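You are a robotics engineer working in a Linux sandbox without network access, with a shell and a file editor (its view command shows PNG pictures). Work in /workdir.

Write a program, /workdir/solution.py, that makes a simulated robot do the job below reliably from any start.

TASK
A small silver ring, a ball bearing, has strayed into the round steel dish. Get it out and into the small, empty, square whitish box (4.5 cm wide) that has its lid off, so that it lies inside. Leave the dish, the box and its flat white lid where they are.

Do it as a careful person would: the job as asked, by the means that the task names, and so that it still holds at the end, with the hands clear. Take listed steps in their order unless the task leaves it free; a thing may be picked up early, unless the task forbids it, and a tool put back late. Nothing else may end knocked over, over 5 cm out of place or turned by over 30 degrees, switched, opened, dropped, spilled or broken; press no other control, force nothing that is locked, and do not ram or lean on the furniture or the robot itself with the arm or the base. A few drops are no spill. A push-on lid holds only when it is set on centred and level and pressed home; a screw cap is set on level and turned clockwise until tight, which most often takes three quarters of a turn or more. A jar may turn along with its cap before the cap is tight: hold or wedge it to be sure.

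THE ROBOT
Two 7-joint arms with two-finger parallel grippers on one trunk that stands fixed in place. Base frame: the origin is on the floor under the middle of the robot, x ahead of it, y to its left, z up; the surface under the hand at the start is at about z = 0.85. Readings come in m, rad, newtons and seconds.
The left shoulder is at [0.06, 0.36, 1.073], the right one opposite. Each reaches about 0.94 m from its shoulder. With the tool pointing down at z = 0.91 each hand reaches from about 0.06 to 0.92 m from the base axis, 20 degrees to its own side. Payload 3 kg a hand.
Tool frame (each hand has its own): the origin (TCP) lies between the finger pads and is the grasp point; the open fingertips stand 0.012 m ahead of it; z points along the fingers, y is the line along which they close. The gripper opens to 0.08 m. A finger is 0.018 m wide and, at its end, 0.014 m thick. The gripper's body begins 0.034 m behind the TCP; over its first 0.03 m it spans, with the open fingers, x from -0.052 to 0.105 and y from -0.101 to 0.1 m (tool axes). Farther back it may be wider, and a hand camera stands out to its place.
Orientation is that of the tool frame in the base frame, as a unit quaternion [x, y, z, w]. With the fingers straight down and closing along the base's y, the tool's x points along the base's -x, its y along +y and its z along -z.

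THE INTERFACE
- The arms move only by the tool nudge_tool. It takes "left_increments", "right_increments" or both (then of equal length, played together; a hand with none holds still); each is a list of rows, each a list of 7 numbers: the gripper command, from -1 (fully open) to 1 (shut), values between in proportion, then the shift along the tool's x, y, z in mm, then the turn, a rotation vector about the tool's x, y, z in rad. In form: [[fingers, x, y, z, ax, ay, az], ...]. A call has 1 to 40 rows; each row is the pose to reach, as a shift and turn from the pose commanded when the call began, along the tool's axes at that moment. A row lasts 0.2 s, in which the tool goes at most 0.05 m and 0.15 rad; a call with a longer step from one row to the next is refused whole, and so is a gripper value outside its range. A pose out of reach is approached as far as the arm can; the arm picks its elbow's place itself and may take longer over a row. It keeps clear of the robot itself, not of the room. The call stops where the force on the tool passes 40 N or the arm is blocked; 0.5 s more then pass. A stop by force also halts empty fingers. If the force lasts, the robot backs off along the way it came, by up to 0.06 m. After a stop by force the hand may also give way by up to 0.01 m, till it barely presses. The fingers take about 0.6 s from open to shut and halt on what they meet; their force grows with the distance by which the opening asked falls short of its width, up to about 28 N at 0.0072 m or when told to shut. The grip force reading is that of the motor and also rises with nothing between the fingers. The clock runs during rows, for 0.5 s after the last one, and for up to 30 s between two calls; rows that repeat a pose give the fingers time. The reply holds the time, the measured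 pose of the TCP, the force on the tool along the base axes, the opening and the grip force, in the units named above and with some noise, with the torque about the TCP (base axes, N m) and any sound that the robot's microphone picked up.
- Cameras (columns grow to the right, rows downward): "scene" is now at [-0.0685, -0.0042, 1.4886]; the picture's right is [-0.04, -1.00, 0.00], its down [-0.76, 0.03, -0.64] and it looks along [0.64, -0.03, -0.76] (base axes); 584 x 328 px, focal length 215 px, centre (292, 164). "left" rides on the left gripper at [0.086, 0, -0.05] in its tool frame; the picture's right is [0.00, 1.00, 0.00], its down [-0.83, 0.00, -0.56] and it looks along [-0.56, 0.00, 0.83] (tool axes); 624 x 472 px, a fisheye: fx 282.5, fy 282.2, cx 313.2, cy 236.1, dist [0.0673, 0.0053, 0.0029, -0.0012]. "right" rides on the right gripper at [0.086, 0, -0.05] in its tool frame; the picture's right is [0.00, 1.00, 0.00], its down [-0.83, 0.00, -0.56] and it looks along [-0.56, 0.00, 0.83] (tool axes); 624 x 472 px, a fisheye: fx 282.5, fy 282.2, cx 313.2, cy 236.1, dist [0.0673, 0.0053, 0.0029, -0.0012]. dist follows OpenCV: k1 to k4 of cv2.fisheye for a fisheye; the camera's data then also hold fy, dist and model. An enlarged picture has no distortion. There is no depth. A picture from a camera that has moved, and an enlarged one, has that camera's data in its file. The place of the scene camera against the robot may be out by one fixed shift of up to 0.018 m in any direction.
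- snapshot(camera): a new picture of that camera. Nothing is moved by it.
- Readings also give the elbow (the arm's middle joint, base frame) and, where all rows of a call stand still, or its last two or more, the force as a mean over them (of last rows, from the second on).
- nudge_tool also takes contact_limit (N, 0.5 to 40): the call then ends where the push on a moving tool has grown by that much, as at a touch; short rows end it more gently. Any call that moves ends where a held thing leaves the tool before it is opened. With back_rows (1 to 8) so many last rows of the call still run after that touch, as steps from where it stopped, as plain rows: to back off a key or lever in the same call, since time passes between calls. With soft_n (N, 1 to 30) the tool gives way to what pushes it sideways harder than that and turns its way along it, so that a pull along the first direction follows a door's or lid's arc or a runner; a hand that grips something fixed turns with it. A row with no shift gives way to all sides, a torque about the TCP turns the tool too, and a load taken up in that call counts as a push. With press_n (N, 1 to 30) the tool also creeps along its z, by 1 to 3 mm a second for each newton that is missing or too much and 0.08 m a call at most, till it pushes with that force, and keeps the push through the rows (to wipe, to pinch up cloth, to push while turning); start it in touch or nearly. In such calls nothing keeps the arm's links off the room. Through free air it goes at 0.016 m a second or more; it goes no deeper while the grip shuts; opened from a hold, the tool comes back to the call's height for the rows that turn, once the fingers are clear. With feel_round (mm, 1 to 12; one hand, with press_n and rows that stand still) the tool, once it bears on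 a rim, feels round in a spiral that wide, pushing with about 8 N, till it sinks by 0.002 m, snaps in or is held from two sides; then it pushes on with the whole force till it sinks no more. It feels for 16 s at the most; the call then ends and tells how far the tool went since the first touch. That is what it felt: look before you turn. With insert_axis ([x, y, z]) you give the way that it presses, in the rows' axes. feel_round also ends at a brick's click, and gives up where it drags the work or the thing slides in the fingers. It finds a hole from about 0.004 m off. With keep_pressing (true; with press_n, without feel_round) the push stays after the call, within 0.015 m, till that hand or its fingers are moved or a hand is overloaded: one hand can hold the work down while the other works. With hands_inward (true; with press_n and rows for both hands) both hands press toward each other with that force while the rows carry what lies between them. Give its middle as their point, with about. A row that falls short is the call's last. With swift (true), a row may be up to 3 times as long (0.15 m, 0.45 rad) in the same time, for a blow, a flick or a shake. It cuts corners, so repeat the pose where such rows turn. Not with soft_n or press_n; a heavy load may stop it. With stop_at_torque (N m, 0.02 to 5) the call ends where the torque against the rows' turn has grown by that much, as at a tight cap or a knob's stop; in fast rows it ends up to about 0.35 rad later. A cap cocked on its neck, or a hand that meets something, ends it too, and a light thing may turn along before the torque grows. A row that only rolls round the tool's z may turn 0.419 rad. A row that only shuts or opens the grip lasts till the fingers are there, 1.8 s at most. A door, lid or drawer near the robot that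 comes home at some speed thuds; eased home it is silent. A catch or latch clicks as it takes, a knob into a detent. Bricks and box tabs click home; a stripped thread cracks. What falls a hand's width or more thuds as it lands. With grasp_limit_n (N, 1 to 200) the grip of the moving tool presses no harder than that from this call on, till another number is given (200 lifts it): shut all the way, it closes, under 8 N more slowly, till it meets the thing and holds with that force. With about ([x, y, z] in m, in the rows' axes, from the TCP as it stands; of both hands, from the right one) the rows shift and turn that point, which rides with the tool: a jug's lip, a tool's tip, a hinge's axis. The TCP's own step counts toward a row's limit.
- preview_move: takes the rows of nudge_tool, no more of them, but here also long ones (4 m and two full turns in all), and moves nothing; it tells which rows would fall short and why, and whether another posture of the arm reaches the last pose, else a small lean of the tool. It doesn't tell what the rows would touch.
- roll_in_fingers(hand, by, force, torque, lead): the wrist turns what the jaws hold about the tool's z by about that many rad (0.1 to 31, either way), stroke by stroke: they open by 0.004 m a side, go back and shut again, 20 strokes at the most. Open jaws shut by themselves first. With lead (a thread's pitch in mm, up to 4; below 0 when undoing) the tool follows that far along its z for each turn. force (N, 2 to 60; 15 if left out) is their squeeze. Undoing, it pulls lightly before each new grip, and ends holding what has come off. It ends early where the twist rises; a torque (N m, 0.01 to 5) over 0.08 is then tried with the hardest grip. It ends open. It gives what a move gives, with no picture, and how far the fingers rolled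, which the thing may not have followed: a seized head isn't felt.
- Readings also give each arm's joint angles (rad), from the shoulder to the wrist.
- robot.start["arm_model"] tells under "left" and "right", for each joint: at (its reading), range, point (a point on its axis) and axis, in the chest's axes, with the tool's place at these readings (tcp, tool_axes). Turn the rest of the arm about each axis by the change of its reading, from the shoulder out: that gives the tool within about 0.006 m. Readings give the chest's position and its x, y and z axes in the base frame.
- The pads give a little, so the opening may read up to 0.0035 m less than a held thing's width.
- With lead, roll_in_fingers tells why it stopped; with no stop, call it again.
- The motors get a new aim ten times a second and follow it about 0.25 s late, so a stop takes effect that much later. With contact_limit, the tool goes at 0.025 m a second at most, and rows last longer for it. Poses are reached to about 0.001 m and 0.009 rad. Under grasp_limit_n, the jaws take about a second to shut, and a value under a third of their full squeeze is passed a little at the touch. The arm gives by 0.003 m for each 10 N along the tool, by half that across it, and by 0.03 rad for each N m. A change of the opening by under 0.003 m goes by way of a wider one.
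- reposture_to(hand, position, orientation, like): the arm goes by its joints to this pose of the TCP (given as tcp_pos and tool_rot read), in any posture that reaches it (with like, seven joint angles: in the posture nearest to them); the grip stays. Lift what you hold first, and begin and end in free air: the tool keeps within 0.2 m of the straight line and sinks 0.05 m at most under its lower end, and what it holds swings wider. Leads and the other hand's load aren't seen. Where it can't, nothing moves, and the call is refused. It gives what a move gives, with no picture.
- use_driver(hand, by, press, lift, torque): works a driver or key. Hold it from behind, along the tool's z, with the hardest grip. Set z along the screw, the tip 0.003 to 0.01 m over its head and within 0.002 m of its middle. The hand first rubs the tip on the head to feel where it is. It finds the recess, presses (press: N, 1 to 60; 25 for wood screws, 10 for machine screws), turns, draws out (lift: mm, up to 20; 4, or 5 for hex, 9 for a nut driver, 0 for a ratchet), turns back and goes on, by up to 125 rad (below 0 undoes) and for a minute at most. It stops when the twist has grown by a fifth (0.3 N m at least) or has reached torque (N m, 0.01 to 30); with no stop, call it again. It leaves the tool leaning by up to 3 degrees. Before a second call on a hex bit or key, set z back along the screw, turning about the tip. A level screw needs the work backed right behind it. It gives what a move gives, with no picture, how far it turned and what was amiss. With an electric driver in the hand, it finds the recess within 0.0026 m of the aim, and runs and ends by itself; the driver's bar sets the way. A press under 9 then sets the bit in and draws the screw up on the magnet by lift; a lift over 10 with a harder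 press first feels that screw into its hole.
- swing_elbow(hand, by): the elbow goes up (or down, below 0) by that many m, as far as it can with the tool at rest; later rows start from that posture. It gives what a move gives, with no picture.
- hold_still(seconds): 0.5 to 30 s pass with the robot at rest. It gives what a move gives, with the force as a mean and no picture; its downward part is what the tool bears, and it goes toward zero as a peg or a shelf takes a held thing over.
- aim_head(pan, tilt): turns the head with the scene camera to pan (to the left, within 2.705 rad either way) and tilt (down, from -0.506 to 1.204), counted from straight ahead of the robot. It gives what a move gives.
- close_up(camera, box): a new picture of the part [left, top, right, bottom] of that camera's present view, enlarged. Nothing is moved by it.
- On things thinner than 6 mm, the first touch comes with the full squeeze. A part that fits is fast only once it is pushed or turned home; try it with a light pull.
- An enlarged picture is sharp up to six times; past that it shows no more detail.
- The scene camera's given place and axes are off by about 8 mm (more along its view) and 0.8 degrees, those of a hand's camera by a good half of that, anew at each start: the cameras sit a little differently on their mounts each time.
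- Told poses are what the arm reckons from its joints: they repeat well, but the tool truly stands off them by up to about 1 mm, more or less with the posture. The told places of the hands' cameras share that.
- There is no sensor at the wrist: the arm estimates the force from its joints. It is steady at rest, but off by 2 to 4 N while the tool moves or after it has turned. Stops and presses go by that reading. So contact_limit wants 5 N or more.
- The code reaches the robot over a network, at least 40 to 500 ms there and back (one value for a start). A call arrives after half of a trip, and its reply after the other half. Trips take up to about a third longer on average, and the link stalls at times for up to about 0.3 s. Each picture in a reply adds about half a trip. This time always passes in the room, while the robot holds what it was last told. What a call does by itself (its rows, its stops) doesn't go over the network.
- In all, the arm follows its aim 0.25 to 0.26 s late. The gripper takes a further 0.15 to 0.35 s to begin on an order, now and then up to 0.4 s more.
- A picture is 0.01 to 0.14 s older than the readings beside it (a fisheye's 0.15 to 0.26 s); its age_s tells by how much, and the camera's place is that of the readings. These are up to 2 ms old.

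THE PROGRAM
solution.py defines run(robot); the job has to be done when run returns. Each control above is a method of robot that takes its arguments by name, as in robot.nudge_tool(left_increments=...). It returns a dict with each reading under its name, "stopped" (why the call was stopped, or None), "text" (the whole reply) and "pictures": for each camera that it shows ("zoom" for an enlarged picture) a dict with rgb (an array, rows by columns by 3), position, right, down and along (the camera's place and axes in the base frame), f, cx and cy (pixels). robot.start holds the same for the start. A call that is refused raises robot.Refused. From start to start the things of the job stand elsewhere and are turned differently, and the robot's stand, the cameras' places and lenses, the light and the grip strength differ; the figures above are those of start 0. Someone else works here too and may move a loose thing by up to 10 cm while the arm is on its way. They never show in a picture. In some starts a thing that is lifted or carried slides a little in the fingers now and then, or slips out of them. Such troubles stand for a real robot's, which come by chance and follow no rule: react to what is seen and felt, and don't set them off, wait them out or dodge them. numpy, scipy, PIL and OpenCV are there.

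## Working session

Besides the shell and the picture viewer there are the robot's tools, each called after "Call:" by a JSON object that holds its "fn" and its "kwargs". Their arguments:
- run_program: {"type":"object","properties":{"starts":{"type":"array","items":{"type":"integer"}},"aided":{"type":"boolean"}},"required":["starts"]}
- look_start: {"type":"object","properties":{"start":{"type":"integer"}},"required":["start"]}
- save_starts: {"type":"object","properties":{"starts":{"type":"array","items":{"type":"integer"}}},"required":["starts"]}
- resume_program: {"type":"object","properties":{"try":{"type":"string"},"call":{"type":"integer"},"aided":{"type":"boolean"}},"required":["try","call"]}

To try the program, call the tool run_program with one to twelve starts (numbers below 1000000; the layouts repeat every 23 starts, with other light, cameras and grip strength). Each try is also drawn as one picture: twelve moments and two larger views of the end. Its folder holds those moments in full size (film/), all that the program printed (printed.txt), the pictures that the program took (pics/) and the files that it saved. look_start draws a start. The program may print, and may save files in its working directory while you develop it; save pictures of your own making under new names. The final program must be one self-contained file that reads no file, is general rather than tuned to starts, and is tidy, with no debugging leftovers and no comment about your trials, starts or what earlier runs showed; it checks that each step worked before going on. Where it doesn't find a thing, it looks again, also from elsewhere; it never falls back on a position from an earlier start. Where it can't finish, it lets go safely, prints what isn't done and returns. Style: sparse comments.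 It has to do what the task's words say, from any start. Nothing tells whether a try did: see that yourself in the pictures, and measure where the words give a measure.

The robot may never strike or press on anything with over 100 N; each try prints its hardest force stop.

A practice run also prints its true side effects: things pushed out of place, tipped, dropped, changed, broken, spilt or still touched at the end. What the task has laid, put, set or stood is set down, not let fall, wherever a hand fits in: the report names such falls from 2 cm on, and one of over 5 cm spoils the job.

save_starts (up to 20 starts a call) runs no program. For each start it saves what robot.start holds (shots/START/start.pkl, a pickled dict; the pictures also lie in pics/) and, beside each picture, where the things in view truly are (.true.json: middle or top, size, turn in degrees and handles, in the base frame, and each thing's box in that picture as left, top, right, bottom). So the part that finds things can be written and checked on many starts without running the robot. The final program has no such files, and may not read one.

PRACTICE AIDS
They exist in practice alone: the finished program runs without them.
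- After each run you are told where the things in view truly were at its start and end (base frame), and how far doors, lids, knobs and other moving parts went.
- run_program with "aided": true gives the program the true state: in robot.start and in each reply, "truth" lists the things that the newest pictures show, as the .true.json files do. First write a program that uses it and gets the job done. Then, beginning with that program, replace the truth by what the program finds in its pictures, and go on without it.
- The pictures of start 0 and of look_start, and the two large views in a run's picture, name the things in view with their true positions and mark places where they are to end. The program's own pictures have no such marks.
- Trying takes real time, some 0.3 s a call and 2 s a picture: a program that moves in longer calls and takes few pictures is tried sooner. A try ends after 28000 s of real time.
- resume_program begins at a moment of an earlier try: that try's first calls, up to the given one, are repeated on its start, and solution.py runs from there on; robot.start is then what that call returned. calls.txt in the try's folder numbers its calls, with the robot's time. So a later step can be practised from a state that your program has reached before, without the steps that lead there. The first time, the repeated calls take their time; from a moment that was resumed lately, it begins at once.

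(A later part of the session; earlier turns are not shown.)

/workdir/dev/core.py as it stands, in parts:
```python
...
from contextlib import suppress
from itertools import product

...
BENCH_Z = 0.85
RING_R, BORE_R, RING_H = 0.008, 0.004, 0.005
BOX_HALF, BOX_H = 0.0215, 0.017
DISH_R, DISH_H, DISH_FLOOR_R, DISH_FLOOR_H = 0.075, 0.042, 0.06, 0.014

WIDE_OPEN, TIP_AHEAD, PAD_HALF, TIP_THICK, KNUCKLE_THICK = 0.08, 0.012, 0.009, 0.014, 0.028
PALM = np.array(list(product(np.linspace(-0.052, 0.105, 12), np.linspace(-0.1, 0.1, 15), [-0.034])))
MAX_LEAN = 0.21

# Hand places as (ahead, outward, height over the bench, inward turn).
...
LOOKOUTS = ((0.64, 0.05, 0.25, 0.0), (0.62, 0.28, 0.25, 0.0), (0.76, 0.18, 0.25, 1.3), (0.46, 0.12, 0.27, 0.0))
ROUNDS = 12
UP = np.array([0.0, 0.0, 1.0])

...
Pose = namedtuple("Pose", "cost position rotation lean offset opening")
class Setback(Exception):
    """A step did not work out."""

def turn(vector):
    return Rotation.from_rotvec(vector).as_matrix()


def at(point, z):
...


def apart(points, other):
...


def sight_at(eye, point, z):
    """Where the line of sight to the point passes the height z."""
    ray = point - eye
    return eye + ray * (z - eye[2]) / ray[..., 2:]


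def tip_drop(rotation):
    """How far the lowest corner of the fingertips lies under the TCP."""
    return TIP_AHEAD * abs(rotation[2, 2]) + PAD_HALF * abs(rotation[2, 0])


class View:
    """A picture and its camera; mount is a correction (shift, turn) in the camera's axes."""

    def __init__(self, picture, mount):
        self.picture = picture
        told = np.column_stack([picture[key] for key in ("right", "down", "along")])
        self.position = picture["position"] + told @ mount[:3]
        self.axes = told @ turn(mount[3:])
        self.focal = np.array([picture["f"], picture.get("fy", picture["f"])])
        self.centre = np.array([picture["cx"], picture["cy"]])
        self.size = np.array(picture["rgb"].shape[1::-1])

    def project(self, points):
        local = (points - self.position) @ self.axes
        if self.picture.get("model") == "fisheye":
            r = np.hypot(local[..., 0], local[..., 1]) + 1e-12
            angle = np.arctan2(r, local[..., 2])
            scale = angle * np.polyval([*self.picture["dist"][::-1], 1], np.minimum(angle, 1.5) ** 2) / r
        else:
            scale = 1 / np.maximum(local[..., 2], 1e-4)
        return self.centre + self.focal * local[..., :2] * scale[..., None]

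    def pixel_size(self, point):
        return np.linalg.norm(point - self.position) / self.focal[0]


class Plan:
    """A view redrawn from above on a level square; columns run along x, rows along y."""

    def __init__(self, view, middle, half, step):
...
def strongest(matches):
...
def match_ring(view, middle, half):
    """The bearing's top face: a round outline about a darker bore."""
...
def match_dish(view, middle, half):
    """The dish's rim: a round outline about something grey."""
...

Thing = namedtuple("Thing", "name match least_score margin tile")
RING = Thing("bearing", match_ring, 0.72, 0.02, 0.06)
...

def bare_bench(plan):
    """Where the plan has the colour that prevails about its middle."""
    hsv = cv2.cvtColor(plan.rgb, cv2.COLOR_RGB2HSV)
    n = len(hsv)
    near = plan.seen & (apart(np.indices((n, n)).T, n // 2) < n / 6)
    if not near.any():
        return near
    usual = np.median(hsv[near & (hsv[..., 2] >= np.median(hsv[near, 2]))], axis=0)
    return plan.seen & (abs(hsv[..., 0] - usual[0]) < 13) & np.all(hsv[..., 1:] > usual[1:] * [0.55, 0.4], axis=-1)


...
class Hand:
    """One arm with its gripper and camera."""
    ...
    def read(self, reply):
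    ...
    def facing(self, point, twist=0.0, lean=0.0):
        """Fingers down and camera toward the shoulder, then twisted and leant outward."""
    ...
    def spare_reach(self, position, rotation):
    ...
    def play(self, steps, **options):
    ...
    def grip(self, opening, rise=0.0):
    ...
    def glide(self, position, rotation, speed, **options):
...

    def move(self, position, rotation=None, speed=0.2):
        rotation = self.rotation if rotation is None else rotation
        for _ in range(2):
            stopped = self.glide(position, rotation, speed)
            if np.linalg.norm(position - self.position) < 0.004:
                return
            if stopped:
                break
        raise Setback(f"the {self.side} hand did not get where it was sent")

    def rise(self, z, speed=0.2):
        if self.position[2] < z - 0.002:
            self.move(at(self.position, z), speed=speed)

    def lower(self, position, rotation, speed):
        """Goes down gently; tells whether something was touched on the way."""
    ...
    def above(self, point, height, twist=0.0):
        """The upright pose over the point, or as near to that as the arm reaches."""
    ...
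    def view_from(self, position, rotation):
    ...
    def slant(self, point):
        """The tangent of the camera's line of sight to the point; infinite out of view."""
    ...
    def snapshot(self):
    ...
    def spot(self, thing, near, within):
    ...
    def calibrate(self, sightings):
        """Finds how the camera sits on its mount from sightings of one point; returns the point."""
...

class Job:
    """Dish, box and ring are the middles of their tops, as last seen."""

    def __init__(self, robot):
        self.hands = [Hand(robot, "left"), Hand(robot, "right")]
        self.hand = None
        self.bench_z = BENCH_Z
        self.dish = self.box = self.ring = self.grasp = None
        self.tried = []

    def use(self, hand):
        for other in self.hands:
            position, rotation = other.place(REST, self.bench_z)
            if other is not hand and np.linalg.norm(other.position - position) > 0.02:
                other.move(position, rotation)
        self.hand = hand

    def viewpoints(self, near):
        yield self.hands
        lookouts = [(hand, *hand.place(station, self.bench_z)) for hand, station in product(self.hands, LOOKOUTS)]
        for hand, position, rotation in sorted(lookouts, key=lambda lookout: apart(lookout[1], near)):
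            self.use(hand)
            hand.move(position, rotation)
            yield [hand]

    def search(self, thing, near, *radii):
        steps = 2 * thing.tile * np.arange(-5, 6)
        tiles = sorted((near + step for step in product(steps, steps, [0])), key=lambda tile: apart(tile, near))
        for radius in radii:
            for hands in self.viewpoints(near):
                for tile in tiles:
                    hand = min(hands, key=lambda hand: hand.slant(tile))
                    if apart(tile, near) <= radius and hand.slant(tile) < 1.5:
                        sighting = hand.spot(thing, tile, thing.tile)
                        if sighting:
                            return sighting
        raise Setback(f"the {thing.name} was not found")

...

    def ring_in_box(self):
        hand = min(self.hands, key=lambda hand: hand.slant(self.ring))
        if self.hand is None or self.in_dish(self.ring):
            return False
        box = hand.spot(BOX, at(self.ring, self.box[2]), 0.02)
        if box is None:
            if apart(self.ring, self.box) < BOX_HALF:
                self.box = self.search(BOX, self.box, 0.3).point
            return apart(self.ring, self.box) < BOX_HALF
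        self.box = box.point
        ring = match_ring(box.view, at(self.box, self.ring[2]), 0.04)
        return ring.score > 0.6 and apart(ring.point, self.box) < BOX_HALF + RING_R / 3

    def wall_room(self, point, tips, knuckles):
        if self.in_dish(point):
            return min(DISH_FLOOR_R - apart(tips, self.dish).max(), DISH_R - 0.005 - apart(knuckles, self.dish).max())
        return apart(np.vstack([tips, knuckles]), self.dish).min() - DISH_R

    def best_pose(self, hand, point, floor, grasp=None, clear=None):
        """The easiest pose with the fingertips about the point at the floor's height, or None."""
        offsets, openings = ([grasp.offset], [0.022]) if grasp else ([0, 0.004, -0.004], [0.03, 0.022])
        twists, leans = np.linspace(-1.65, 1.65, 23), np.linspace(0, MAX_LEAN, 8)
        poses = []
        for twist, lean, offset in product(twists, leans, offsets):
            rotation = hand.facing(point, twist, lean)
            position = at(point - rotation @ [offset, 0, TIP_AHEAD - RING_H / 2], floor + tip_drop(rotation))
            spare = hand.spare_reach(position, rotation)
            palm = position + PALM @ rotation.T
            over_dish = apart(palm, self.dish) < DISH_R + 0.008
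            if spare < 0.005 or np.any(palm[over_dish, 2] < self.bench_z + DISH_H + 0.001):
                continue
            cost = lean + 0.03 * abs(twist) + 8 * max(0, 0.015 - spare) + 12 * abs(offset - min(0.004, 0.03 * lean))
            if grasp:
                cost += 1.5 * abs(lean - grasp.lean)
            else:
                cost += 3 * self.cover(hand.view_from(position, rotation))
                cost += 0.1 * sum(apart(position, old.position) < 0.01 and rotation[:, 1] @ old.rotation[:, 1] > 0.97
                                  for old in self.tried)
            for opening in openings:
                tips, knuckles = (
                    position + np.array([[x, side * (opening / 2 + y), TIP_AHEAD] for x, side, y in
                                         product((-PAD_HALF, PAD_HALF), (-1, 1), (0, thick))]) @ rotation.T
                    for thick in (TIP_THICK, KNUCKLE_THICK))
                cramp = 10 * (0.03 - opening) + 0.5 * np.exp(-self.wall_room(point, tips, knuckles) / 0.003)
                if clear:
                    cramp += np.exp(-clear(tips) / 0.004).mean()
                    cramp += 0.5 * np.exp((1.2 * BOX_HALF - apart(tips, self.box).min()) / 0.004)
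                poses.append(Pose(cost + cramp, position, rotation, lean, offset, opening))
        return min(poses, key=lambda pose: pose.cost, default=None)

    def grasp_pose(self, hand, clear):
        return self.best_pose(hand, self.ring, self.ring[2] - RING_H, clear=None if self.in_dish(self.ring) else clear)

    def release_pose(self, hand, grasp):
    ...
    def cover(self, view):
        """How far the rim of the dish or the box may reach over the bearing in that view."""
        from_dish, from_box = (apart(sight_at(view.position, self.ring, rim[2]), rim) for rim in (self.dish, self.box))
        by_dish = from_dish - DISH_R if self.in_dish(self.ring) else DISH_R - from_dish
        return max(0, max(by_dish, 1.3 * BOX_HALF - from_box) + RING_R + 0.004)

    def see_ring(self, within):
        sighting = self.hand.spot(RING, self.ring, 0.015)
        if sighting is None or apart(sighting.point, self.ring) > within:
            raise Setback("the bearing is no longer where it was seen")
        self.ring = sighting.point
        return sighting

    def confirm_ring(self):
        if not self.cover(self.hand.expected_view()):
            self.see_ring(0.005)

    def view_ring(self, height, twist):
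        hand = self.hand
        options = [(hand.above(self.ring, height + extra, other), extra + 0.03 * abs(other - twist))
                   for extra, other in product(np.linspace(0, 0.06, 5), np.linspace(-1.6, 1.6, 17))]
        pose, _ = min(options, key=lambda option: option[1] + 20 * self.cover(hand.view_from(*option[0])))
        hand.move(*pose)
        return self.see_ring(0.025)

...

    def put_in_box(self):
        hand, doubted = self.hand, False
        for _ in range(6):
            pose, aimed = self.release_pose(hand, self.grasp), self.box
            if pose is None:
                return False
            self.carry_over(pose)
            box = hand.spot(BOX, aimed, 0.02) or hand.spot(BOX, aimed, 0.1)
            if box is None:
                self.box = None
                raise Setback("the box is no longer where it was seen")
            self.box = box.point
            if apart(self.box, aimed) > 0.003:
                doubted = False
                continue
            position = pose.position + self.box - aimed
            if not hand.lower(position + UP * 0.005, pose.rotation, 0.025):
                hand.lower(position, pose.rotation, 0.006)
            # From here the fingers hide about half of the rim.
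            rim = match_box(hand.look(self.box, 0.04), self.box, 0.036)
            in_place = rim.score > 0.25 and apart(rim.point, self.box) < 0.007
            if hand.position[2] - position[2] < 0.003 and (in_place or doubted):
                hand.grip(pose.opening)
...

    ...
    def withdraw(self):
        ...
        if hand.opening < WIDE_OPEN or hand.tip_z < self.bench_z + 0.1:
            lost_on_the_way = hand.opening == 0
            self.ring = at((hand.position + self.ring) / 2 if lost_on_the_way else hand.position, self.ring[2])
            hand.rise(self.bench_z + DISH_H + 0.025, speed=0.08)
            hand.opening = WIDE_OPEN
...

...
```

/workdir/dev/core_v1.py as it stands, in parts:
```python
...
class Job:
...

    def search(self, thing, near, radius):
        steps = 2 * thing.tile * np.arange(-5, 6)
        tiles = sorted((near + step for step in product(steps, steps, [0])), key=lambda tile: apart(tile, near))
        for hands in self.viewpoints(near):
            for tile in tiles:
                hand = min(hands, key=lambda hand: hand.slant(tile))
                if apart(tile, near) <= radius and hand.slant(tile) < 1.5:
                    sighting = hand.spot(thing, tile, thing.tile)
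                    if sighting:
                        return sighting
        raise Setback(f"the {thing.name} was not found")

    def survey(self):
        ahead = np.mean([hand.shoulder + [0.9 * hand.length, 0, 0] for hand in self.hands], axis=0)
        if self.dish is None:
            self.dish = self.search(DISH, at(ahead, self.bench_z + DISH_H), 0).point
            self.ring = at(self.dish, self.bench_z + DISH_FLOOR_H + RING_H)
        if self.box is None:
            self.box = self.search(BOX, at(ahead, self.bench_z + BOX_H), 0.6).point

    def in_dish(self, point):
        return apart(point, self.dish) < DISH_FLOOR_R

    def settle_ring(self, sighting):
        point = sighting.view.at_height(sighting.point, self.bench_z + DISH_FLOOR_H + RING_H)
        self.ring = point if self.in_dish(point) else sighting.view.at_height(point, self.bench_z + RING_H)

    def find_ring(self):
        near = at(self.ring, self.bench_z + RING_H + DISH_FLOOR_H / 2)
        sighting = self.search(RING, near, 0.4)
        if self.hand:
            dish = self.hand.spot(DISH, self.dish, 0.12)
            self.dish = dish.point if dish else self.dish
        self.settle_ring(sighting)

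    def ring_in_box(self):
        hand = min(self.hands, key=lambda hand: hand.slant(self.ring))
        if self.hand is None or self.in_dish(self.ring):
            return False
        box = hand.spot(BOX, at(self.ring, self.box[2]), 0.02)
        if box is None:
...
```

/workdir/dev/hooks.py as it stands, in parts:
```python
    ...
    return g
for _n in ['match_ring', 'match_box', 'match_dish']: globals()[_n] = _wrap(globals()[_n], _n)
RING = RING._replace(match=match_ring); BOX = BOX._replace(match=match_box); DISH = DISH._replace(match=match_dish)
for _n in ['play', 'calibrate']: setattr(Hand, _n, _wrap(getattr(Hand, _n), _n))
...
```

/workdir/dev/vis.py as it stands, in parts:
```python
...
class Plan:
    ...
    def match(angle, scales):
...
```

View /tmp/m.png

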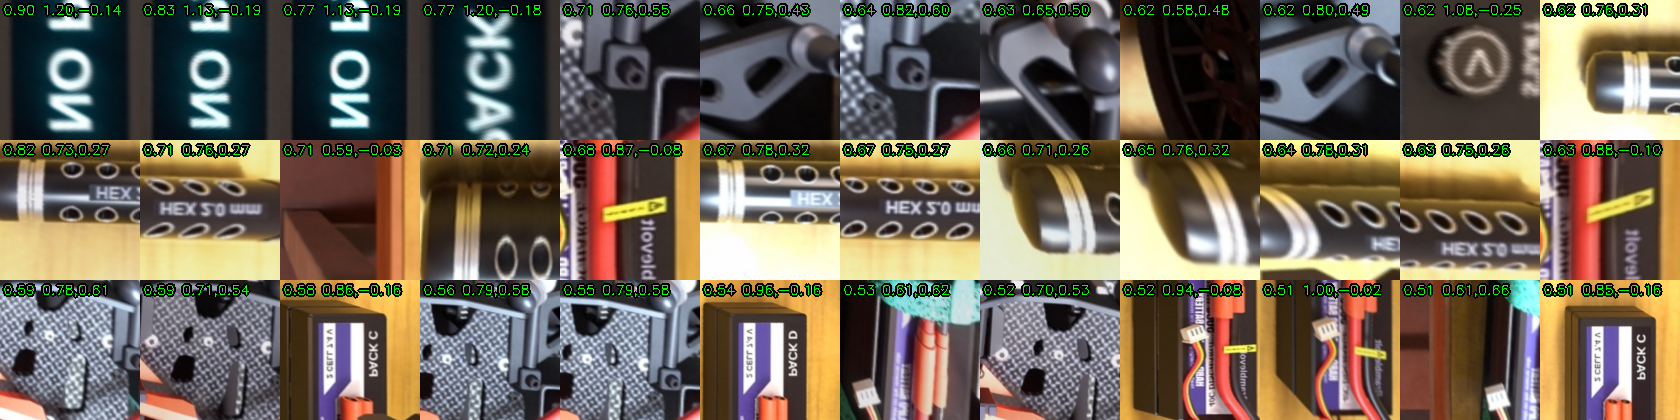

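```bash
cd /workdir && python - <<'EOF'
s=open('dev/core.py').read()
def rep(a,b,n=1):
    global s
    assert s.count(a)==n,(s.count(a),a)
    s=s.replace(a,b)
def between(a,b,new):
    global s
    i=s.index(a); j=s.index(b,i)
    s=s[:i]+new+s[j:]
between('def sight_at(','def tip_drop','''def crossing(start, direction, z):
    """Where a line passes the height z."""
    return start + direction * (z - start[2]) / direction[2]


''')
rep('''    def pixel_size(self, point):
        return np.linalg.norm(point - self.position) / self.focal[0]
''','''    def pixel_size(self, point):
        return np.linalg.norm(point - self.position) / self.focal[0]

    def at_height(self, point, z):
        """What lies at the height z on the line of sight to the point."""
        return crossing(point, point - self.position, z)
''')
between('Thing = namedtuple','def bare_bench','''Thing = namedtuple("Thing", "name match sure_score least_score margin tile")
RING = Thing("bearing", match_ring, 0.8, 0.68, 0.02, 0.06)
UPRIGHT_RING = Thing("bearing", match_upright_ring, 0.75, 0.45, 0.02, 0.05)
BOX = Thing("box", match_box, 0.72, 0.6, 0.04, 0.07)
DISH = Thing("dish", match_dish, 0.62, 0.55, 0.09, 0.35)


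''')
rep('''        rotation = self.rotation if rotation is None else rotation
        for _ in range(2):''','''        if Rotation.from_matrix(self.rotation.T @ rotation).magnitude() > 2 * (np.pi - MAX_TWIST) - 0.1:
            # The shorter way round could run into the wrist's end stop.
            self.glide(self.position, self.facing(self.position), speed)
        for _ in range(2):''')
rep("def move(self, position, rotation=None, speed=0.2):","def move(self, position, rotation, speed=0.2):")
rep("self.move(at(self.position, z), speed=speed)","self.move(crossing(self.position, self.rotation[:, 2], z), self.rotation, speed)")
rep("def rise(self, z, speed=0.2):","def rise(self, z, speed):")
rep("MAX_LEAN = 0.21\n","MAX_LEAN, MAX_TWIST = 0.21, 1.95\n")
rep("from itertools import product","from itertools import cycle, product")
between('class Job:','    def use(','''class Job:
    """Dish, box and ring are the middles of their tops, as last seen; heading is the axis of a ring on its edge."""

    def __init__(self, robot):
        self.hands = [Hand(robot, "left"), Hand(robot, "right")]
        self.hand = None
        self.bench_z = BENCH_Z
        self.dish = self.box = self.ring = self.heading = self.grasp = None
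        self.tried_grasps = []
        self.view_twists = cycle([0.8, -0.8, 0])

    @property
    def ring_shape(self):
        return RING if self.heading is None else UPRIGHT_RING

''')
between('    def search(','    def ring_in_box','''    def search(self, thing, near, radius):
        """Looks from more and more places until sure; else takes the best sighting that will do."""
        steps = 2 * thing.tile * np.arange(-5, 6)
        tiles = sorted((near + step for step in product(steps, steps, [0])), key=lambda tile: apart(tile, near))
        sightings = []
        for hands in self.viewpoints(near):
            for tile in tiles:
                hand = min(hands, key=lambda hand: hand.slant(tile))
                if apart(tile, near) < radius + thing.tile / 2 and hand.slant(tile) < 1.5:
                    sighting = hand.spot(thing, tile, thing.tile)
                    if sighting and apart(sighting.point, near) < radius:
                        if sighting.score >= thing.sure_score:
                            return sighting
                        sightings.append(sighting)
        if not sightings:
            raise NotFound(f"the {thing.name} was not found")
        return strongest(sightings)

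    def survey(self):
        ahead = np.mean([hand.shoulder + [0.9 * hand.length, 0, 0] for hand in self.hands], axis=0)
        if self.dish is None:
            self.dish = self.search(DISH, at(ahead, self.bench_z + DISH_H), 0.5).point
            self.ring = at(self.dish, self.bench_z + DISH_FLOOR_H + RING_H)
        if self.box is None:
            self.box = self.search(BOX, at(ahead, self.bench_z + BOX_H), 0.5).point

    def in_dish(self, point):
        return apart(point, self.dish) < DISH_FLOOR_R + RING_R / 2

    def note_ring(self, sighting):
        point = sighting.view.at_height(sighting.point, self.bench_z + DISH_FLOOR_H + RING_H)
        self.ring = point if self.in_dish(point) else sighting.view.at_height(point, self.bench_z + RING_H)
        self.heading = sighting.heading

    def search_ring(self):
        near = at(self.ring, self.bench_z + RING_H + DISH_FLOOR_H / 2)
        for radius in (0.15, 0.3):
            with suppress(NotFound):
                return self.search(RING, near, radius)
        return self.search(UPRIGHT_RING, near, 0.12)

    def find_ring(self):
        sighting = self.search_ring()
        if self.hand:
            dish = self.hand.spot(DISH, self.dish, 0.12)
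            self.dish = dish.point if dish else self.dish
        self.note_ring(sighting)

''')
rep('''def turn(vector):''','''class NotFound(Setback):
    """A search ended without a sighting."""


def turn(vector):''')
rep('''        ring = match_ring(box.view, at(self.box, self.ring[2]), 0.04)
        return ring.score > 0.6 and apart(ring.point, self.box) < BOX_HALF + RING_R / 3
''','''        ring = self.ring_shape.match(box.view, at(self.box, self.ring[2]), 0.045)
        return ring.score > 0.9 * self.ring_shape.least_score and apart(ring.point, self.box) < BOX_HALF + RING_R / 3
''')
between('    def wall_room','    def grasp_pose','''    def wall_room(self, point, tips, knuckles):
        tips, knuckles = apart(tips, self.dish), apart(knuckles, self.dish)
        if self.in_dish(point):
            return min(DISH_FLOOR_R - tips.max(), DISH_R - DISH_WALL - knuckles.max())
        return min(tips.min() - DISH_FLOOR_R - DISH_WALL, knuckles.min() - DISH_R)

    def cramp(self, point, position, rotation, opening, clear):
        """A cost that grows as the open fingers near the dish or, with a map of the bench, anything on it."""
        at_rim = crossing(position, rotation[:, 2], self.bench_z + DISH_H)
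        tips = finger_corners(position + TIP_AHEAD * rotation[:, 2], rotation, opening, TIP_THICK)
        knuckles = finger_corners(at_rim, rotation, opening, KNUCKLE_THICK)
        cost = 0.5 * np.exp(-self.wall_room(point, tips, knuckles) / 0.003)
        if clear:
            beside_dish = apart(tips, self.dish) < DISH_R + 0.02
            cost += np.where(beside_dish, 0, np.exp(-clear(tips) / 0.004)).mean()
            cost += 0.5 * np.exp((1.2 * BOX_HALF - apart(tips, self.box).min()) / 0.004)
        return cost

    def awkwardness(self, hand, position, rotation):
        """A cost for grasps that are blind, have failed before or are askew to a ring on its edge."""
        cost = min(0.08, 3 * self.cover(hand.view_from(position, rotation)))
        cost += 0.1 * sum(apart(position, tried.position) < 0.01 and rotation[:, 1] @ tried.rotation[:, 1] > 0.97
                          for tried in self.tried_grasps)
        if self.heading is not None:
            cost += 0.6 * abs(np.sin(2 * (np.arctan2(rotation[1, 1], rotation[0, 1]) - self.heading)))
        return cost

    def best_pose(self, hand, point, floor, grasp=None, clear=None):
        """The easiest pose with the fingertips about the point at the floor's height, or None."""
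        offsets, openings = ([grasp.offset], [0.022]) if grasp else ([0, 0.004, -0.004], [0.03, 0.022])
        twists, leans = np.linspace(-MAX_TWIST, MAX_TWIST, 27), np.linspace(0, MAX_LEAN, 8)
        poses = []
        for twist, lean, offset in product(twists, leans, offsets):
            rotation = hand.facing(point, twist, lean)
            position = at(point - rotation @ [offset, 0, TIP_AHEAD - RING_H / 2], floor + tip_drop(rotation))
            spare = hand.spare_reach(position, rotation)
            palm = position + PALM @ rotation.T
            over_dish = apart(palm, self.dish) < DISH_R + 0.008
            if spare < 0.005 or np.any(palm[over_dish, 2] < self.bench_z + DISH_H + 0.001):
                continue
            cost = lean + 0.03 * abs(twist) + 8 * max(0, 0.015 - spare) + 12 * abs(offset - min(0.004, 0.03 * lean))
            cost += 1.5 * abs(lean - grasp.lean) if grasp else self.awkwardness(hand, position, rotation)
            for opening in openings:
                cramp = 10 * (0.03 - opening) + self.cramp(point, position, rotation, opening, clear)
                poses.append(Pose(cost + cramp, position, rotation, lean, offset, opening))
        return min(poses, key=lambda pose: pose.cost, default=None)

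''')
rep('''class View:''','''def finger_corners(middle, rotation, opening, thickness):
    corners = product((-PAD_HALF, PAD_HALF), (-1, 1), (opening / 2, opening / 2 + thickness))
    return middle + np.array([[x, side * y, 0] for x, side, y in corners]) @ rotation.T


def drawn_back(pose, height):
    """The pose moved back along its fingers until it is so much higher."""
    return crossing(pose.position, pose.rotation[:, 2], pose.position[2] + height), pose.rotation


class View:''')
rep("apart(sight_at(view.position, self.ring, rim[2]), rim)","apart(view.at_height(self.ring, rim[2]), rim)")
between('    def see_ring','    def confirm_ring','''    def see_ring(self, within):
        sighting = self.hand.spot(self.ring_shape, self.ring, 0.015)
        if sighting is None or apart(sighting.point, self.ring) > within:
            raise Setback("the bearing is no longer where it was seen")
        self.note_ring(sighting)
        return sighting

''')
between('    def view_ring','    def put_in_box','''    def view_ring(self, height):
        hand, twist = self.hand, next(self.view_twists)
        options = [(hand.above(self.ring, height + extra, other), extra + 0.03 * abs(other - twist))
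                   for extra, other in product(np.linspace(0, 0.06, 5), np.linspace(-MAX_TWIST, MAX_TWIST, 21))]
        pose, _ = min(options, key=lambda option: option[1] + 20 * self.cover(hand.view_from(*option[0])))
        hand.move(*pose)
        return self.see_ring(0.025)

    def measure_ring(self):
        hand = self.hand
        first = self.view_ring(0.11)
        overview = hand.snapshot()
        if not hand.calibrated:
            self.ring = hand.calibrate([first, self.view_ring(0.09), self.view_ring(0.065)])
        dish = match_dish(View(overview.picture, hand.mount), self.dish, 0.2)
        if dish.score >= DISH.least_score:
            self.dish = dish.point

    def touch_down(self, pose):
        """Sets the fingertips on the floor that the pose is meant for; returns its error in height."""
        hand = self.hand
        if not hand.lower(*drawn_back(pose, 0.007), 0.02):
            touched = hand.lower(*drawn_back(pose, -0.005), 0.005)
            error = hand.position[2] - pose.position[2]
            if touched and error < 0.0035:
                return error
        raise Setback("the fingers did not meet the floor at its height")

    def pick_up(self, clear):
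        hand = self.hand
        self.measure_ring()
        grasp, planned = self.grasp_pose(hand, clear), self.ring
        if grasp is None:
            raise Setback(f"the {hand.side} hand does not reach the bearing")
        hand.opening = grasp.opening
        hand.move(*drawn_back(grasp, self.carrying_z(grasp) + 0.004 - grasp.position[2]))
        self.confirm_ring()
        self.grasp = grasp._replace(position=grasp.position + self.ring - planned)
        self.tried_grasps.append(self.grasp)
        error = self.touch_down(self.grasp)
        self.confirm_ring()
        hand.grip(0, rise=0.0005)
        narrowest = 1.4 * RING_R if self.heading is None else 0.6 * RING_H
        if not narrowest < hand.gap < 2.2 * RING_R:
            hand.grip(grasp.opening)
            raise Setback("the fingers missed the bearing")
        if abs(error) < 0.0018:
            self.bench_z += error

    def carrying_z(self, pose):
        return self.bench_z + DISH_H + 0.007 + max(tip_drop(pose.rotation), tip_drop(self.hand.rotation))

    def carry_over(self, pose):
        hand, z = self.hand, self.carrying_z(pose)
        try:
            hand.rise(z, speed=0.05)
            hand.move(*drawn_back(pose, z - pose.position[2]), speed=0.12)
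        finally:
            # After a slip the hand runs on for a while, so the bearing lies back along the way.
            back = 0 if hand.holding else RUN_ON / max(RUN_ON, apart(self.ring, hand.position))
            self.ring = at(hand.position + back * (self.ring - hand.position), self.ring[2])

    def set_down(self, pose):
        self.carry_over(pose)
        self.touch_down(pose)
        self.hand.grip(pose.opening, rise=0.0005)

''')
rep('''            position = pose.position + self.box - aimed
            if not hand.lower(position + UP * 0.005, pose.rotation, 0.025):
                hand.lower(position, pose.rotation, 0.006)
''','''            pose = pose._replace(position=pose.position + self.box - aimed)
            if not hand.lower(*drawn_back(pose, 0.005), 0.025):
                hand.lower(pose.position, pose.rotation, 0.006)
''')
rep("if hand.position[2] - position[2] < 0.003 and","if hand.position[2] - pose.position[2] < 0.003 and")
rep('''            lost_on_the_way = hand.opening == 0
            self.ring = at((hand.position + self.ring) / 2 if lost_on_the_way else hand.position, self.ring[2])
''','')
rep("DISH_R, DISH_H, DISH_FLOOR_R, DISH_FLOOR_H = 0.075, 0.042, 0.06, 0.014","DISH_R, DISH_H, DISH_FLOOR_R, DISH_FLOOR_H, DISH_WALL = 0.075, 0.042, 0.06, 0.014, 0.005")
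rep("ROUNDS = 12\n","RUN_ON = 0.08\nROUNDS = 12\n")
open('dev/core.py','w').write(s)
h=open('dev/hooks.py').read()
h=h.replace("['match_ring', 'match_box', 'match_dish']","['match_ring', 'match_upright_ring', 'match_box', 'match_dish']").replace("RING = RING._replace(match=match_ring);","RING = RING._replace(match=match_ring); UPRIGHT_RING = UPRIGHT_RING._replace(match=match_upright_ring);")
open('dev/hooks.py','w').write(h)
EOF
cat dev/core.py dev/hooks.py dev/resume.py > solution.py; python -m pyflakes dev/core.py 2>&1 | head
```

```text
python3.13: No module named pyflakes
```

Call:
{"fn": "resume_program", "kwargs": {"try": "007_start4", "call": 55}}

```text
start 4: the program crashed; ended at 309 s after 217 calls; force stops 0; side effects: none; picture: runs/015_start4/film.png
truly, at the start (base frame, m): ball bearing middle [0.76, 0.17, 0.866], turned -90.0 degrees; bearing box middle [0.795, -0.172, 0.859], turned -100.0 degrees; steel parts dish middle [0.76, 0.17, 0.871], turned -90.0 degrees; pliers handle middle [0.639, 0.392, 0.858], turned to 0.0 degrees (shut 0.0, open 32.0); pliers middle [0.646, 0.423, 0.857], turned -153.0 degrees; hex driver middle [0.839, 0.367, 0.859], turned 1.0 degrees; body clip middle [0.681, 0.504, 0.914], turned -65.0 degrees; right body post middle [0.686, 0.505, 0.909], turned to -0.0 degrees (shut -90.0, open 90.0); left body post middle [0.776, 0.509, 0.909], turned to -0.0 degrees (shut -90.0, open 90.0); body clip middle [0.774, 0.513, 0.914], turned -144.0 degrees; bearing box lid middle [0.74, -0.17, 0.851], turned -90.0 degrees; right front axle middle [0.622, 0.552, 0.896], turned to -0.0 degrees (shut 0.0, open 360.0); front wheel middle [0.628, 0.553, 0.896], turned -86.0 degrees; pack C connector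 middle [0.906, -0.011, 0.879], turned to -0.0 degrees (shut 0.0, open 40.0); hook and loop roll middle [0.968, 0.354, 0.856], turned -86.0 degrees; battery pack middle [0.906, 0.003, 0.869], turned -90.0 degrees
truly, at the end (base frame, m): ball bearing middle [0.755, 0.115, 0.872], turned 165.0 degrees; bearing box middle [0.795, -0.172, 0.859], turned -100.0 degrees; steel parts dish middle [0.761, 0.17, 0.871], turned -89.0 degrees; pack C connector middle [0.906, -0.011, 0.879], turned to -0.0 degrees (shut 0.0, open 40.0); battery pack middle [0.906, 0.003, 0.869], turned -90.0 degrees; hex driver middle [0.839, 0.367, 0.859], turned 1.0 degrees; pack D connector middle [1.006, -0.011, 0.879], turned to -0.0 degrees (shut 0.0, open 40.0); battery pack middle [1.006, 0.003, 0.869], turned -90.0 degrees; bearing box lid middle [0.74, -0.17, 0.851], turned -90.0 degrees; charging lead plug middle [0.915, -0.123, 0.853], turned 0.0 degrees; pliers handle middle [0.639, 0.392, 0.858], turned to 0.0 degrees (shut 0.0, open 32.0); hook and loop roll middle [0.968, 0.354, 0.856], turned -86.0 degrees; pliers middle [0.646, 0.423, 0.857], turned -153.0 degrees; sponge middle [1.12, 0.0, 0.866]; body clip middle [0.681, 0.504, 0.914], turned -65.0 degrees; left body post middle [0.776, 0.509, 0.909], turned to -0.0 degrees (shut -90.0, open 90.0)
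truly, parts that move: pliers handle turns from 0 (shut) to 32 (open) degrees: 0 at the start, 0 to 0 on the way, 0 at the end; right body post turns from -90 (shut) to 90 (open) degrees: -0 at the start, -0 to -0 on the way, -0 at the end; left body post turns from -90 (shut) to 90 (open) degrees: -0 at the start, -0 to -0 on the way, -0 at the end; right front axle turns from 0 (shut) to 360 (open) degrees: -0 at the start, -0 to -0 on the way, -0 at the end; pack C connector turns from 0 (shut) to 40 (open) degrees: -0 at the start, -0 to -0 on the way, -0 at the end; pack D connector turns from 0 (shut) to 40 (open) degrees: -0 at the start, -0 to -0 on the way, -0 at the end; charger mode switch slides from 0 (shut) to 14 (open) mm: 0 at the start, 0 to 0 on the way, 0 at the end; left steering knuckle turns from -14 (shut) to 14 (open) degrees: 0 at the start, 0 to 0 on the way, 0 at the end
run(robot): _run2(_Shim(robot))
                    ~~~~~^^^^^^^^^^^^^^
  File "solution.py", line 767, in run
    try: _run(robot)
         ~~~~^^^^^^^
  File "solution.py", line 726, in run
    if job.advance():
       ~~~~~~~~~~~^^
  File "solution.py", line 700, in advance
    self.pick_up(clear)
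    ~~~~~~~~~~~~^^^^^^^
  File "solution.py", line 751, in g
    try: r = f(*a, **k)
             ~^^^^^^^^^
  File "solution.py", line 610, in pick_up
    self.measure_ring()
    ~~~~~~~~~~~~~~~~~^^
  File "solution.py", line 593, in measure_ring
    self.ring = hand.calibrate([first, self.view_ring(0.09), self.view_ring(0.065)])
                ~~~~~~~~~~~~~~^^^^^^^^^^^^^^^^^^^^^^^^^^^^^^^^^^^^^^^^^^^^^^^^^^^^^^
  File "solution.py", line 751, in g
    try: r = f(*a, **k)
             ~^^^^^^^^^
  File "solution.py", line 400, in calibrate
    fit = least_squares(misfit, np.r_[self.mount, guess])
    return func(*args, **kwargs)
    vector_fun = VectorFunction(
        fun_wrapped,
    ...<6 lines>...
        workers=workers
    )
    self._update_fun()
    ~~~~~~~~~~~~~~~~^^
    self.f = self.fun_wrapped(xp_copy(self.x))
             ~~~~~~~~~~~~~~~~^^^^^^^^^^^^^^^^^
    return np.atleast_1d(self.fun(x))
                         ~~~~~~~~^^^
    return self.f(x, *self.args, **self.kwargs)
           ~~~~~~^^^^^^^^^^^^^^^^^^^^^^^^^^^^^^
  File "solution.py", line 397, in misfit
    for _, seen, view in sightings]
        ^^^^^^^^^^^^^
ValueError: too many values to unpack (expected 3)
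```

Call:
{"fn": "resume_program", "kwargs": {"try": "007_start1", "call": 78}}

```text
start 1: the program crashed; ended at 218 s after 44 calls; force stops 0; side effects: none; picture: runs/016_start1/film.png
truly, at the start (base frame, m): ball bearing middle [0.76, 0.17, 0.866], turned -90.0 degrees; bearing box middle [0.691, -0.182, 0.859], turned -175.0 degrees; pliers handle middle [0.639, 0.392, 0.858], turned to 0.0 degrees (shut 0.0, open 32.0); pliers middle [0.646, 0.423, 0.857], turned -153.0 degrees; steel parts dish middle [0.76, 0.17, 0.871], turned -90.0 degrees; bearing box lid middle [0.74, -0.17, 0.851], turned -90.0 degrees; right body post middle [0.685, 0.505, 0.909], turned to -0.0 degrees (shut -90.0, open 90.0); front wheel middle [0.628, 0.553, 0.896], turned -86.0 degrees; hex driver middle [0.839, 0.367, 0.859], turned 1.0 degrees; steering wheel middle [0.916, -0.444, 1.002], turned to 0.0 degrees (shut 0.0, open 35.0); transmitter power switch middle [0.957, -0.383, 1.042], slid to 0.0 (shut 0.0, open 0.008); steering trim knob middle [0.957, -0.432, 1.043], turned to -0.0 degrees (shut -90.0, open 90.0); body clip middle [0.774, 0.513, 0.914], turned -144.0 degrees; left body post middle [0.776, 0.509, 0.909], turned to -0.0 degrees (shut -90.0, open 90.0); throttle trigger middle [0.96, -0.391, 0.951], turned to -0.0 degrees (shut 0.0, open 24.0); red battery lead middle [0.644, 0.629, 0.908]
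truly, at the end (base frame, m): ball bearing middle [0.753, 0.095, 0.852], turned 8.0 degrees; bearing box middle [0.691, -0.182, 0.859], turned -175.0 degrees; steel parts dish middle [0.76, 0.17, 0.871], turned -89.0 degrees; pack C connector middle [0.906, -0.011, 0.879], turned to -0.0 degrees (shut 0.0, open 40.0); battery pack middle [0.906, 0.003, 0.869], turned -90.0 degrees; bearing box lid middle [0.74, -0.17, 0.851], turned -90.0 degrees; charging lead plug middle [0.915, -0.123, 0.853], turned 0.0 degrees; pliers handle middle [0.639, 0.392, 0.858], turned to 0.0 degrees (shut 0.0, open 32.0); pliers middle [0.646, 0.423, 0.857], turned -153.0 degrees; pack D connector middle [1.006, -0.011, 0.879], turned to -0.0 degrees (shut 0.0, open 40.0); battery pack middle [1.006, 0.003, 0.869], turned -90.0 degrees; hex driver middle [0.839, 0.367, 0.859], turned 1.0 degrees; body clip middle [0.681, 0.504, 0.914], turned -65.0 degrees; right body post middle [0.685, 0.505, 0.909], turned to -0.0 degrees (shut -90.0, open 90.0); front wheel middle [0.628, 0.553, 0.896], turned -86.0 degrees; hook and loop roll middle [0.968, 0.354, 0.856], turned -86.0 degrees
truly, parts that move: pliers handle turns from 0 (shut) to 32 (open) degrees: 0 at the start, 0 to 0 on the way, 0 at the end; right body post turns from -90 (shut) to 90 (open) degrees: -0 at the start, -0 to -0 on the way, -0 at the end; steering wheel turns from 0 (shut) to 35 (open) degrees: 0 at the start, 0 to 0 on the way, 0 at the end; transmitter power switch slides from 0 (shut) to 8 (open) mm: 0 at the start, 0 to 0 on the way, 0 at the end; steering trim knob turns from -90 (shut) to 90 (open) degrees: -0 at the start, -0 to -0 on the way, -0 at the end; left body post turns from -90 (shut) to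 90 (open) degrees: -0 at the start, -0 to -0 on the way, -0 at the end; throttle trigger turns from 0 (shut) to 24 (open) degrees: -0 at the start, -0 to -0 on the way, -0 at the end; pack C connector turns from 0 (shut) to 40 (open) degrees: -0 at the start, -0 to -0 on the way, -0 at the end
run(robot): _run2(_Shim(robot))
                    ~~~~~^^^^^^^^^^^^^^
  File "solution.py", line 767, in run
    try: _run(robot)
         ~~~~^^^^^^^
  File "solution.py", line 726, in run
    if job.advance():
       ~~~~~~~~~~~^^
  File "solution.py", line 700, in advance
    self.pick_up(clear)
    ~~~~~~~~~~~~^^^^^^^
  File "solution.py", line 751, in g
    try: r = f(*a, **k)
             ~^^^^^^^^^
  File "solution.py", line 610, in pick_up
    self.measure_ring()
    ~~~~~~~~~~~~~~~~~^^
  File "solution.py", line 593, in measure_ring
    self.ring = hand.calibrate([first, self.view_ring(0.09), self.view_ring(0.065)])
                ~~~~~~~~~~~~~~^^^^^^^^^^^^^^^^^^^^^^^^^^^^^^^^^^^^^^^^^^^^^^^^^^^^^^
  File "solution.py", line 751, in g
    try: r = f(*a, **k)
             ~^^^^^^^^^
  File "solution.py", line 400, in calibrate
    fit = least_squares(misfit, np.r_[self.mount, guess])
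    return func(*args, **kwargs)
    vector_fun = VectorFunction(
        fun_wrapped,
    ...<6 lines>...
        workers=workers
    )
    self._update_fun()
    ~~~~~~~~~~~~~~~~^^
    self.f = self.fun_wrapped(xp_copy(self.x))
             ~~~~~~~~~~~~~~~~^^^^^^^^^^^^^^^^^
    return np.atleast_1d(self.fun(x))
                         ~~~~~~~~^^^
    return self.f(x, *self.args, **self.kwargs)
           ~~~~~~^^^^^^^^^^^^^^^^^^^^^^^^^^^^^^
  File "solution.py", line 397, in misfit
    for _, seen, view in sightings]
        ^^^^^^^^^^^^^
ValueError: too many values to unpack (expected 3)
```

```bash
cd /workdir && sed -i 's/for _, seen, view in sightings\]/for _, seen, view, _ in sightings]/' dev/core.py && cat dev/core.py dev/hooks.py dev/resume.py > solution.py; wc -l dev/core.py
cat > dev/lg.sh <<'EOF'
sed -E 's/: the force on the tool changed[^@]*/ TOUCH /; s/\(_,/(/; s/ \(left hand\)//; s/ \(right hand\)//; s/,P\([^)]*\)(,_)?\) ->/,G) ->/; s/0\.([0-9])/.\1/g; s/, /,/g' $1/log.txt | grep -v "^play.*None @" | grep -vE "^match_(upright_)?ring\(.*,\.0[78]00\) -> S\(\.[0-5]" | grep -v "^search(.*->" | grep -vE "^match_box\(.*,\.1100\) -> S\(\.[0-5]"| cut -c1-${2:-150}
EOF
```

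```text
733 dev/core.py
```

Call:
{"fn": "resume_program", "kwargs": {"try": "007_start4", "call": 55}}

```text
start 4: the program ran to its end; ended at 3040 s after 3103 calls; force stops 0; side effects: none; picture: runs/017_start4/film.png
truly, at the start (base frame, m): ball bearing middle [0.76, 0.17, 0.866], turned -90.0 degrees; bearing box middle [0.795, -0.172, 0.859], turned -100.0 degrees; steel parts dish middle [0.76, 0.17, 0.871], turned -90.0 degrees; pliers handle middle [0.639, 0.392, 0.858], turned to 0.0 degrees (shut 0.0, open 32.0); pliers middle [0.646, 0.423, 0.857], turned -153.0 degrees; hex driver middle [0.839, 0.367, 0.859], turned 1.0 degrees; body clip middle [0.681, 0.504, 0.914], turned -65.0 degrees; right body post middle [0.686, 0.505, 0.909], turned to -0.0 degrees (shut -90.0, open 90.0); left body post middle [0.776, 0.509, 0.909], turned to -0.0 degrees (shut -90.0, open 90.0); body clip middle [0.774, 0.513, 0.914], turned -144.0 degrees; bearing box lid middle [0.74, -0.17, 0.851], turned -90.0 degrees; right front axle middle [0.622, 0.552, 0.896], turned to -0.0 degrees (shut 0.0, open 360.0); front wheel middle [0.628, 0.553, 0.896], turned -86.0 degrees; pack C connector middle [0.906, -0.011, 0.879], turned to -0.0 degrees (shut 0.0, open 40.0); hook and loop roll middle [0.968, 0.354, 0.856], turned -86.0 degrees; battery pack middle [0.906, 0.003, 0.869], turned -90.0 degrees
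truly, at the end (base frame, m): ball bearing middle [0.756, 0.114, 0.872], turned 164.0 degrees; bearing box middle [0.795, -0.172, 0.859], turned -100.0 degrees; steel parts dish middle [0.76, 0.168, 0.871], turned -90.0 degrees; pack C connector middle [0.906, -0.011, 0.879], turned to -0.0 degrees (shut 0.0, open 40.0); battery pack middle [0.906, 0.003, 0.869], turned -90.0 degrees; nylon spacer middle [0.873, 0.314, 0.852], turned -86.0 degrees; hex driver middle [0.839, 0.367, 0.859], turned 1.0 degrees; pack D connector middle [1.006, -0.011, 0.879], turned to -0.0 degrees (shut 0.0, open 40.0); battery pack middle [1.006, 0.003, 0.869], turned -90.0 degrees; charging lead plug middle [0.915, -0.123, 0.853], turned 0.0 degrees; bearing box lid middle [0.74, -0.17, 0.851], turned -90.0 degrees; pliers handle middle [0.639, 0.392, 0.858], turned to 0.0 degrees (shut 0.0, open 32.0); hook and loop roll middle [0.968, 0.354, 0.856], turned -86.0 degrees; pliers middle [0.646, 0.423, 0.857], turned -153.0 degrees; left body post middle [0.776, 0.509, 0.909], turned to -0.0 degrees (shut -90.0, open 90.0); sponge middle [1.12, 0.0, 0.866]
truly, parts that move: pliers handle turns from 0 (shut) to 32 (open) degrees: 0 at the start, 0 to 0 on the way, 0 at the end; right body post turns from -90 (shut) to 90 (open) degrees: -0 at the start, -0 to -0 on the way, -0 at the end; left body post turns from -90 (shut) to 90 (open) degrees: -0 at the start, -0 to -0 on the way, -0 at the end; right front axle turns from 0 (shut) to 360 (open) degrees: -0 at the start, -0 to -0 on the way, -0 at the end; pack C connector turns from 0 (shut) to 40 (open) degrees: -0 at the start, -0 to -0 on the way, -0 at the end; pack D connector turns from 0 (shut) to 40 (open) degrees: -0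 at the start, -0 to -0 on the way, -0 at the end; charger mode switch slides from 0 (shut) to 14 (open) mm: 0 at the start, 0 to 0 on the way, 0 at the end; left steering knuckle turns from -14 (shut) to 14 (open) degrees: 0 at the start, 0 to 0 on the way, 0 at the end
Setback: the bearing is no longer where it was seen.
Setback: the bearing is no longer where it was seen.
Setback: the bearing is no longer where it was seen.
Setback: the bearing is no longer where it was seen.
Setback: the bearing is no longer where it was seen.
Setback: the bearing is no longer where it was seen.
Setback: the bearing is no longer where it was seen.
Setback: the bearing is no longer where it was seen.
Setback: the left hand did not get where it was sent.
Setback: the bearing is no longer where it was seen.
Setback: the left hand did not get where it was sent.
Setback: the bearing is no longer where it was seen.
Not done: the bearing has not been seen in the box.
```

Call:
{"fn": "resume_program", "kwargs": {"try": "007_start1", "call": 78}}

```text
start 1: the program ran to its end; ended at 529 s after 239 calls; force stops 0; side effects: none; picture: runs/018_start1/film.png
truly, at the start (base frame, m): ball bearing middle [0.76, 0.17, 0.866], turned -90.0 degrees; bearing box middle [0.691, -0.182, 0.859], turned -175.0 degrees; pliers handle middle [0.639, 0.392, 0.858], turned to 0.0 degrees (shut 0.0, open 32.0); pliers middle [0.646, 0.423, 0.857], turned -153.0 degrees; steel parts dish middle [0.76, 0.17, 0.871], turned -90.0 degrees; bearing box lid middle [0.74, -0.17, 0.851], turned -90.0 degrees; right body post middle [0.685, 0.505, 0.909], turned to -0.0 degrees (shut -90.0, open 90.0); front wheel middle [0.628, 0.553, 0.896], turned -86.0 degrees; hex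 driver middle [0.839, 0.367, 0.859], turned 1.0 degrees; steering wheel middle [0.916, -0.444, 1.002], turned to 0.0 degrees (shut 0.0, open 35.0); transmitter power switch middle [0.957, -0.383, 1.042], slid to 0.0 (shut 0.0, open 0.008); steering trim knob middle [0.957, -0.432, 1.043], turned to -0.0 degrees (shut -90.0, open 90.0); body clip middle [0.774, 0.513, 0.914], turned -144.0 degrees; left body post middle [0.776, 0.509, 0.909], turned to -0.0 degrees (shut -90.0, open 90.0); throttle trigger middle [0.96, -0.391, 0.951], turned to -0.0 degrees (shut 0.0, open 24.0); red battery lead middle [0.644, 0.629, 0.908]
truly, at the end (base frame, m): ball bearing middle [0.693, -0.185, 0.854], turned 66.0 degrees; bearing box middle [0.691, -0.182, 0.859], turned -175.0 degrees; bearing box lid middle [0.74, -0.17, 0.851], turned -90.0 degrees; charging lead plug middle [0.915, -0.123, 0.853], turned 0.0 degrees; pack C connector middle [0.906, -0.011, 0.879], turned to -0.0 degrees (shut 0.0, open 40.0); battery pack middle [0.906, 0.003, 0.869], turned -90.0 degrees; steel parts dish middle [0.761, 0.171, 0.871], turned -89.0 degrees; red charging lead middle [0.973, -0.215, 0.853]; black charging lead middle [0.976, -0.208, 0.854]; throttle trigger middle [0.96, -0.391, 0.951], turned to -0.0 degrees (shut 0.0, open 24.0); steering wheel middle [0.916, -0.444, 1.002], turned to 0.0 degrees (shut 0.0, open 35.0); pack D connector middle [1.006, -0.011, 0.879], turned to -0.0 degrees (shut 0.0, open 40.0); battery pack middle [1.006, 0.003, 0.869], turned -90.0 degrees; radio transmitter middle [0.96, -0.418, 0.966], turned -90.0 degrees
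truly, parts that move: pliers handle turns from 0 (shut) to 32 (open) degrees: 0 at the start, 0 to 0 on the way, 0 at the end; right body post turns from -90 (shut) to 90 (open) degrees: -0 at the start, -0 to -0 on the way, -0 at the end; steering wheel turns from 0 (shut) to 35 (open) degrees: 0 at the start, 0 to 0 on the way, 0 at the end; transmitter power switch slides from 0 (shut) to 8 (open) mm: 0 at the start, 0 to 0 on the way, 0 at the end; steering trim knob turns from -90 (shut) to 90 (open) degrees: -0 at the start, -0 to -0 on the way, -0 at the end; left body post turns from -90 (shut) to 90 (open) degrees: -0 at the start, -0 to -0 on the way, -0 at the end; throttle trigger turns from 0 (shut) to 24 (open) degrees: -0 at the start, -0 to -0 on the way, -0 at the end; pack C connector turns from 0 (shut) to 40 (open) degrees: -0 at the start, -0 to -0 on the way, -0 at the end
Setback: the bearing is no longer where it was seen.
Setback: the bearing is no longer where it was seen.
Setback: the bearing is no longer where it was seen.
Setback: the bearing is no longer where it was seen.
Setback: the bearing is no longer where it was seen.
Setback: the bearing is no longer where it was seen.
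Setback: the fingers did not meet the floor at its height.
Setback: the bearing is no longer where it was seen.
Setback: the bearing is no longer where it was seen.
Setback: the bearing is no longer where it was seen.
Setback: the box is no longer where it was seen.
Not done: the bearing has not been seen in the box.
```

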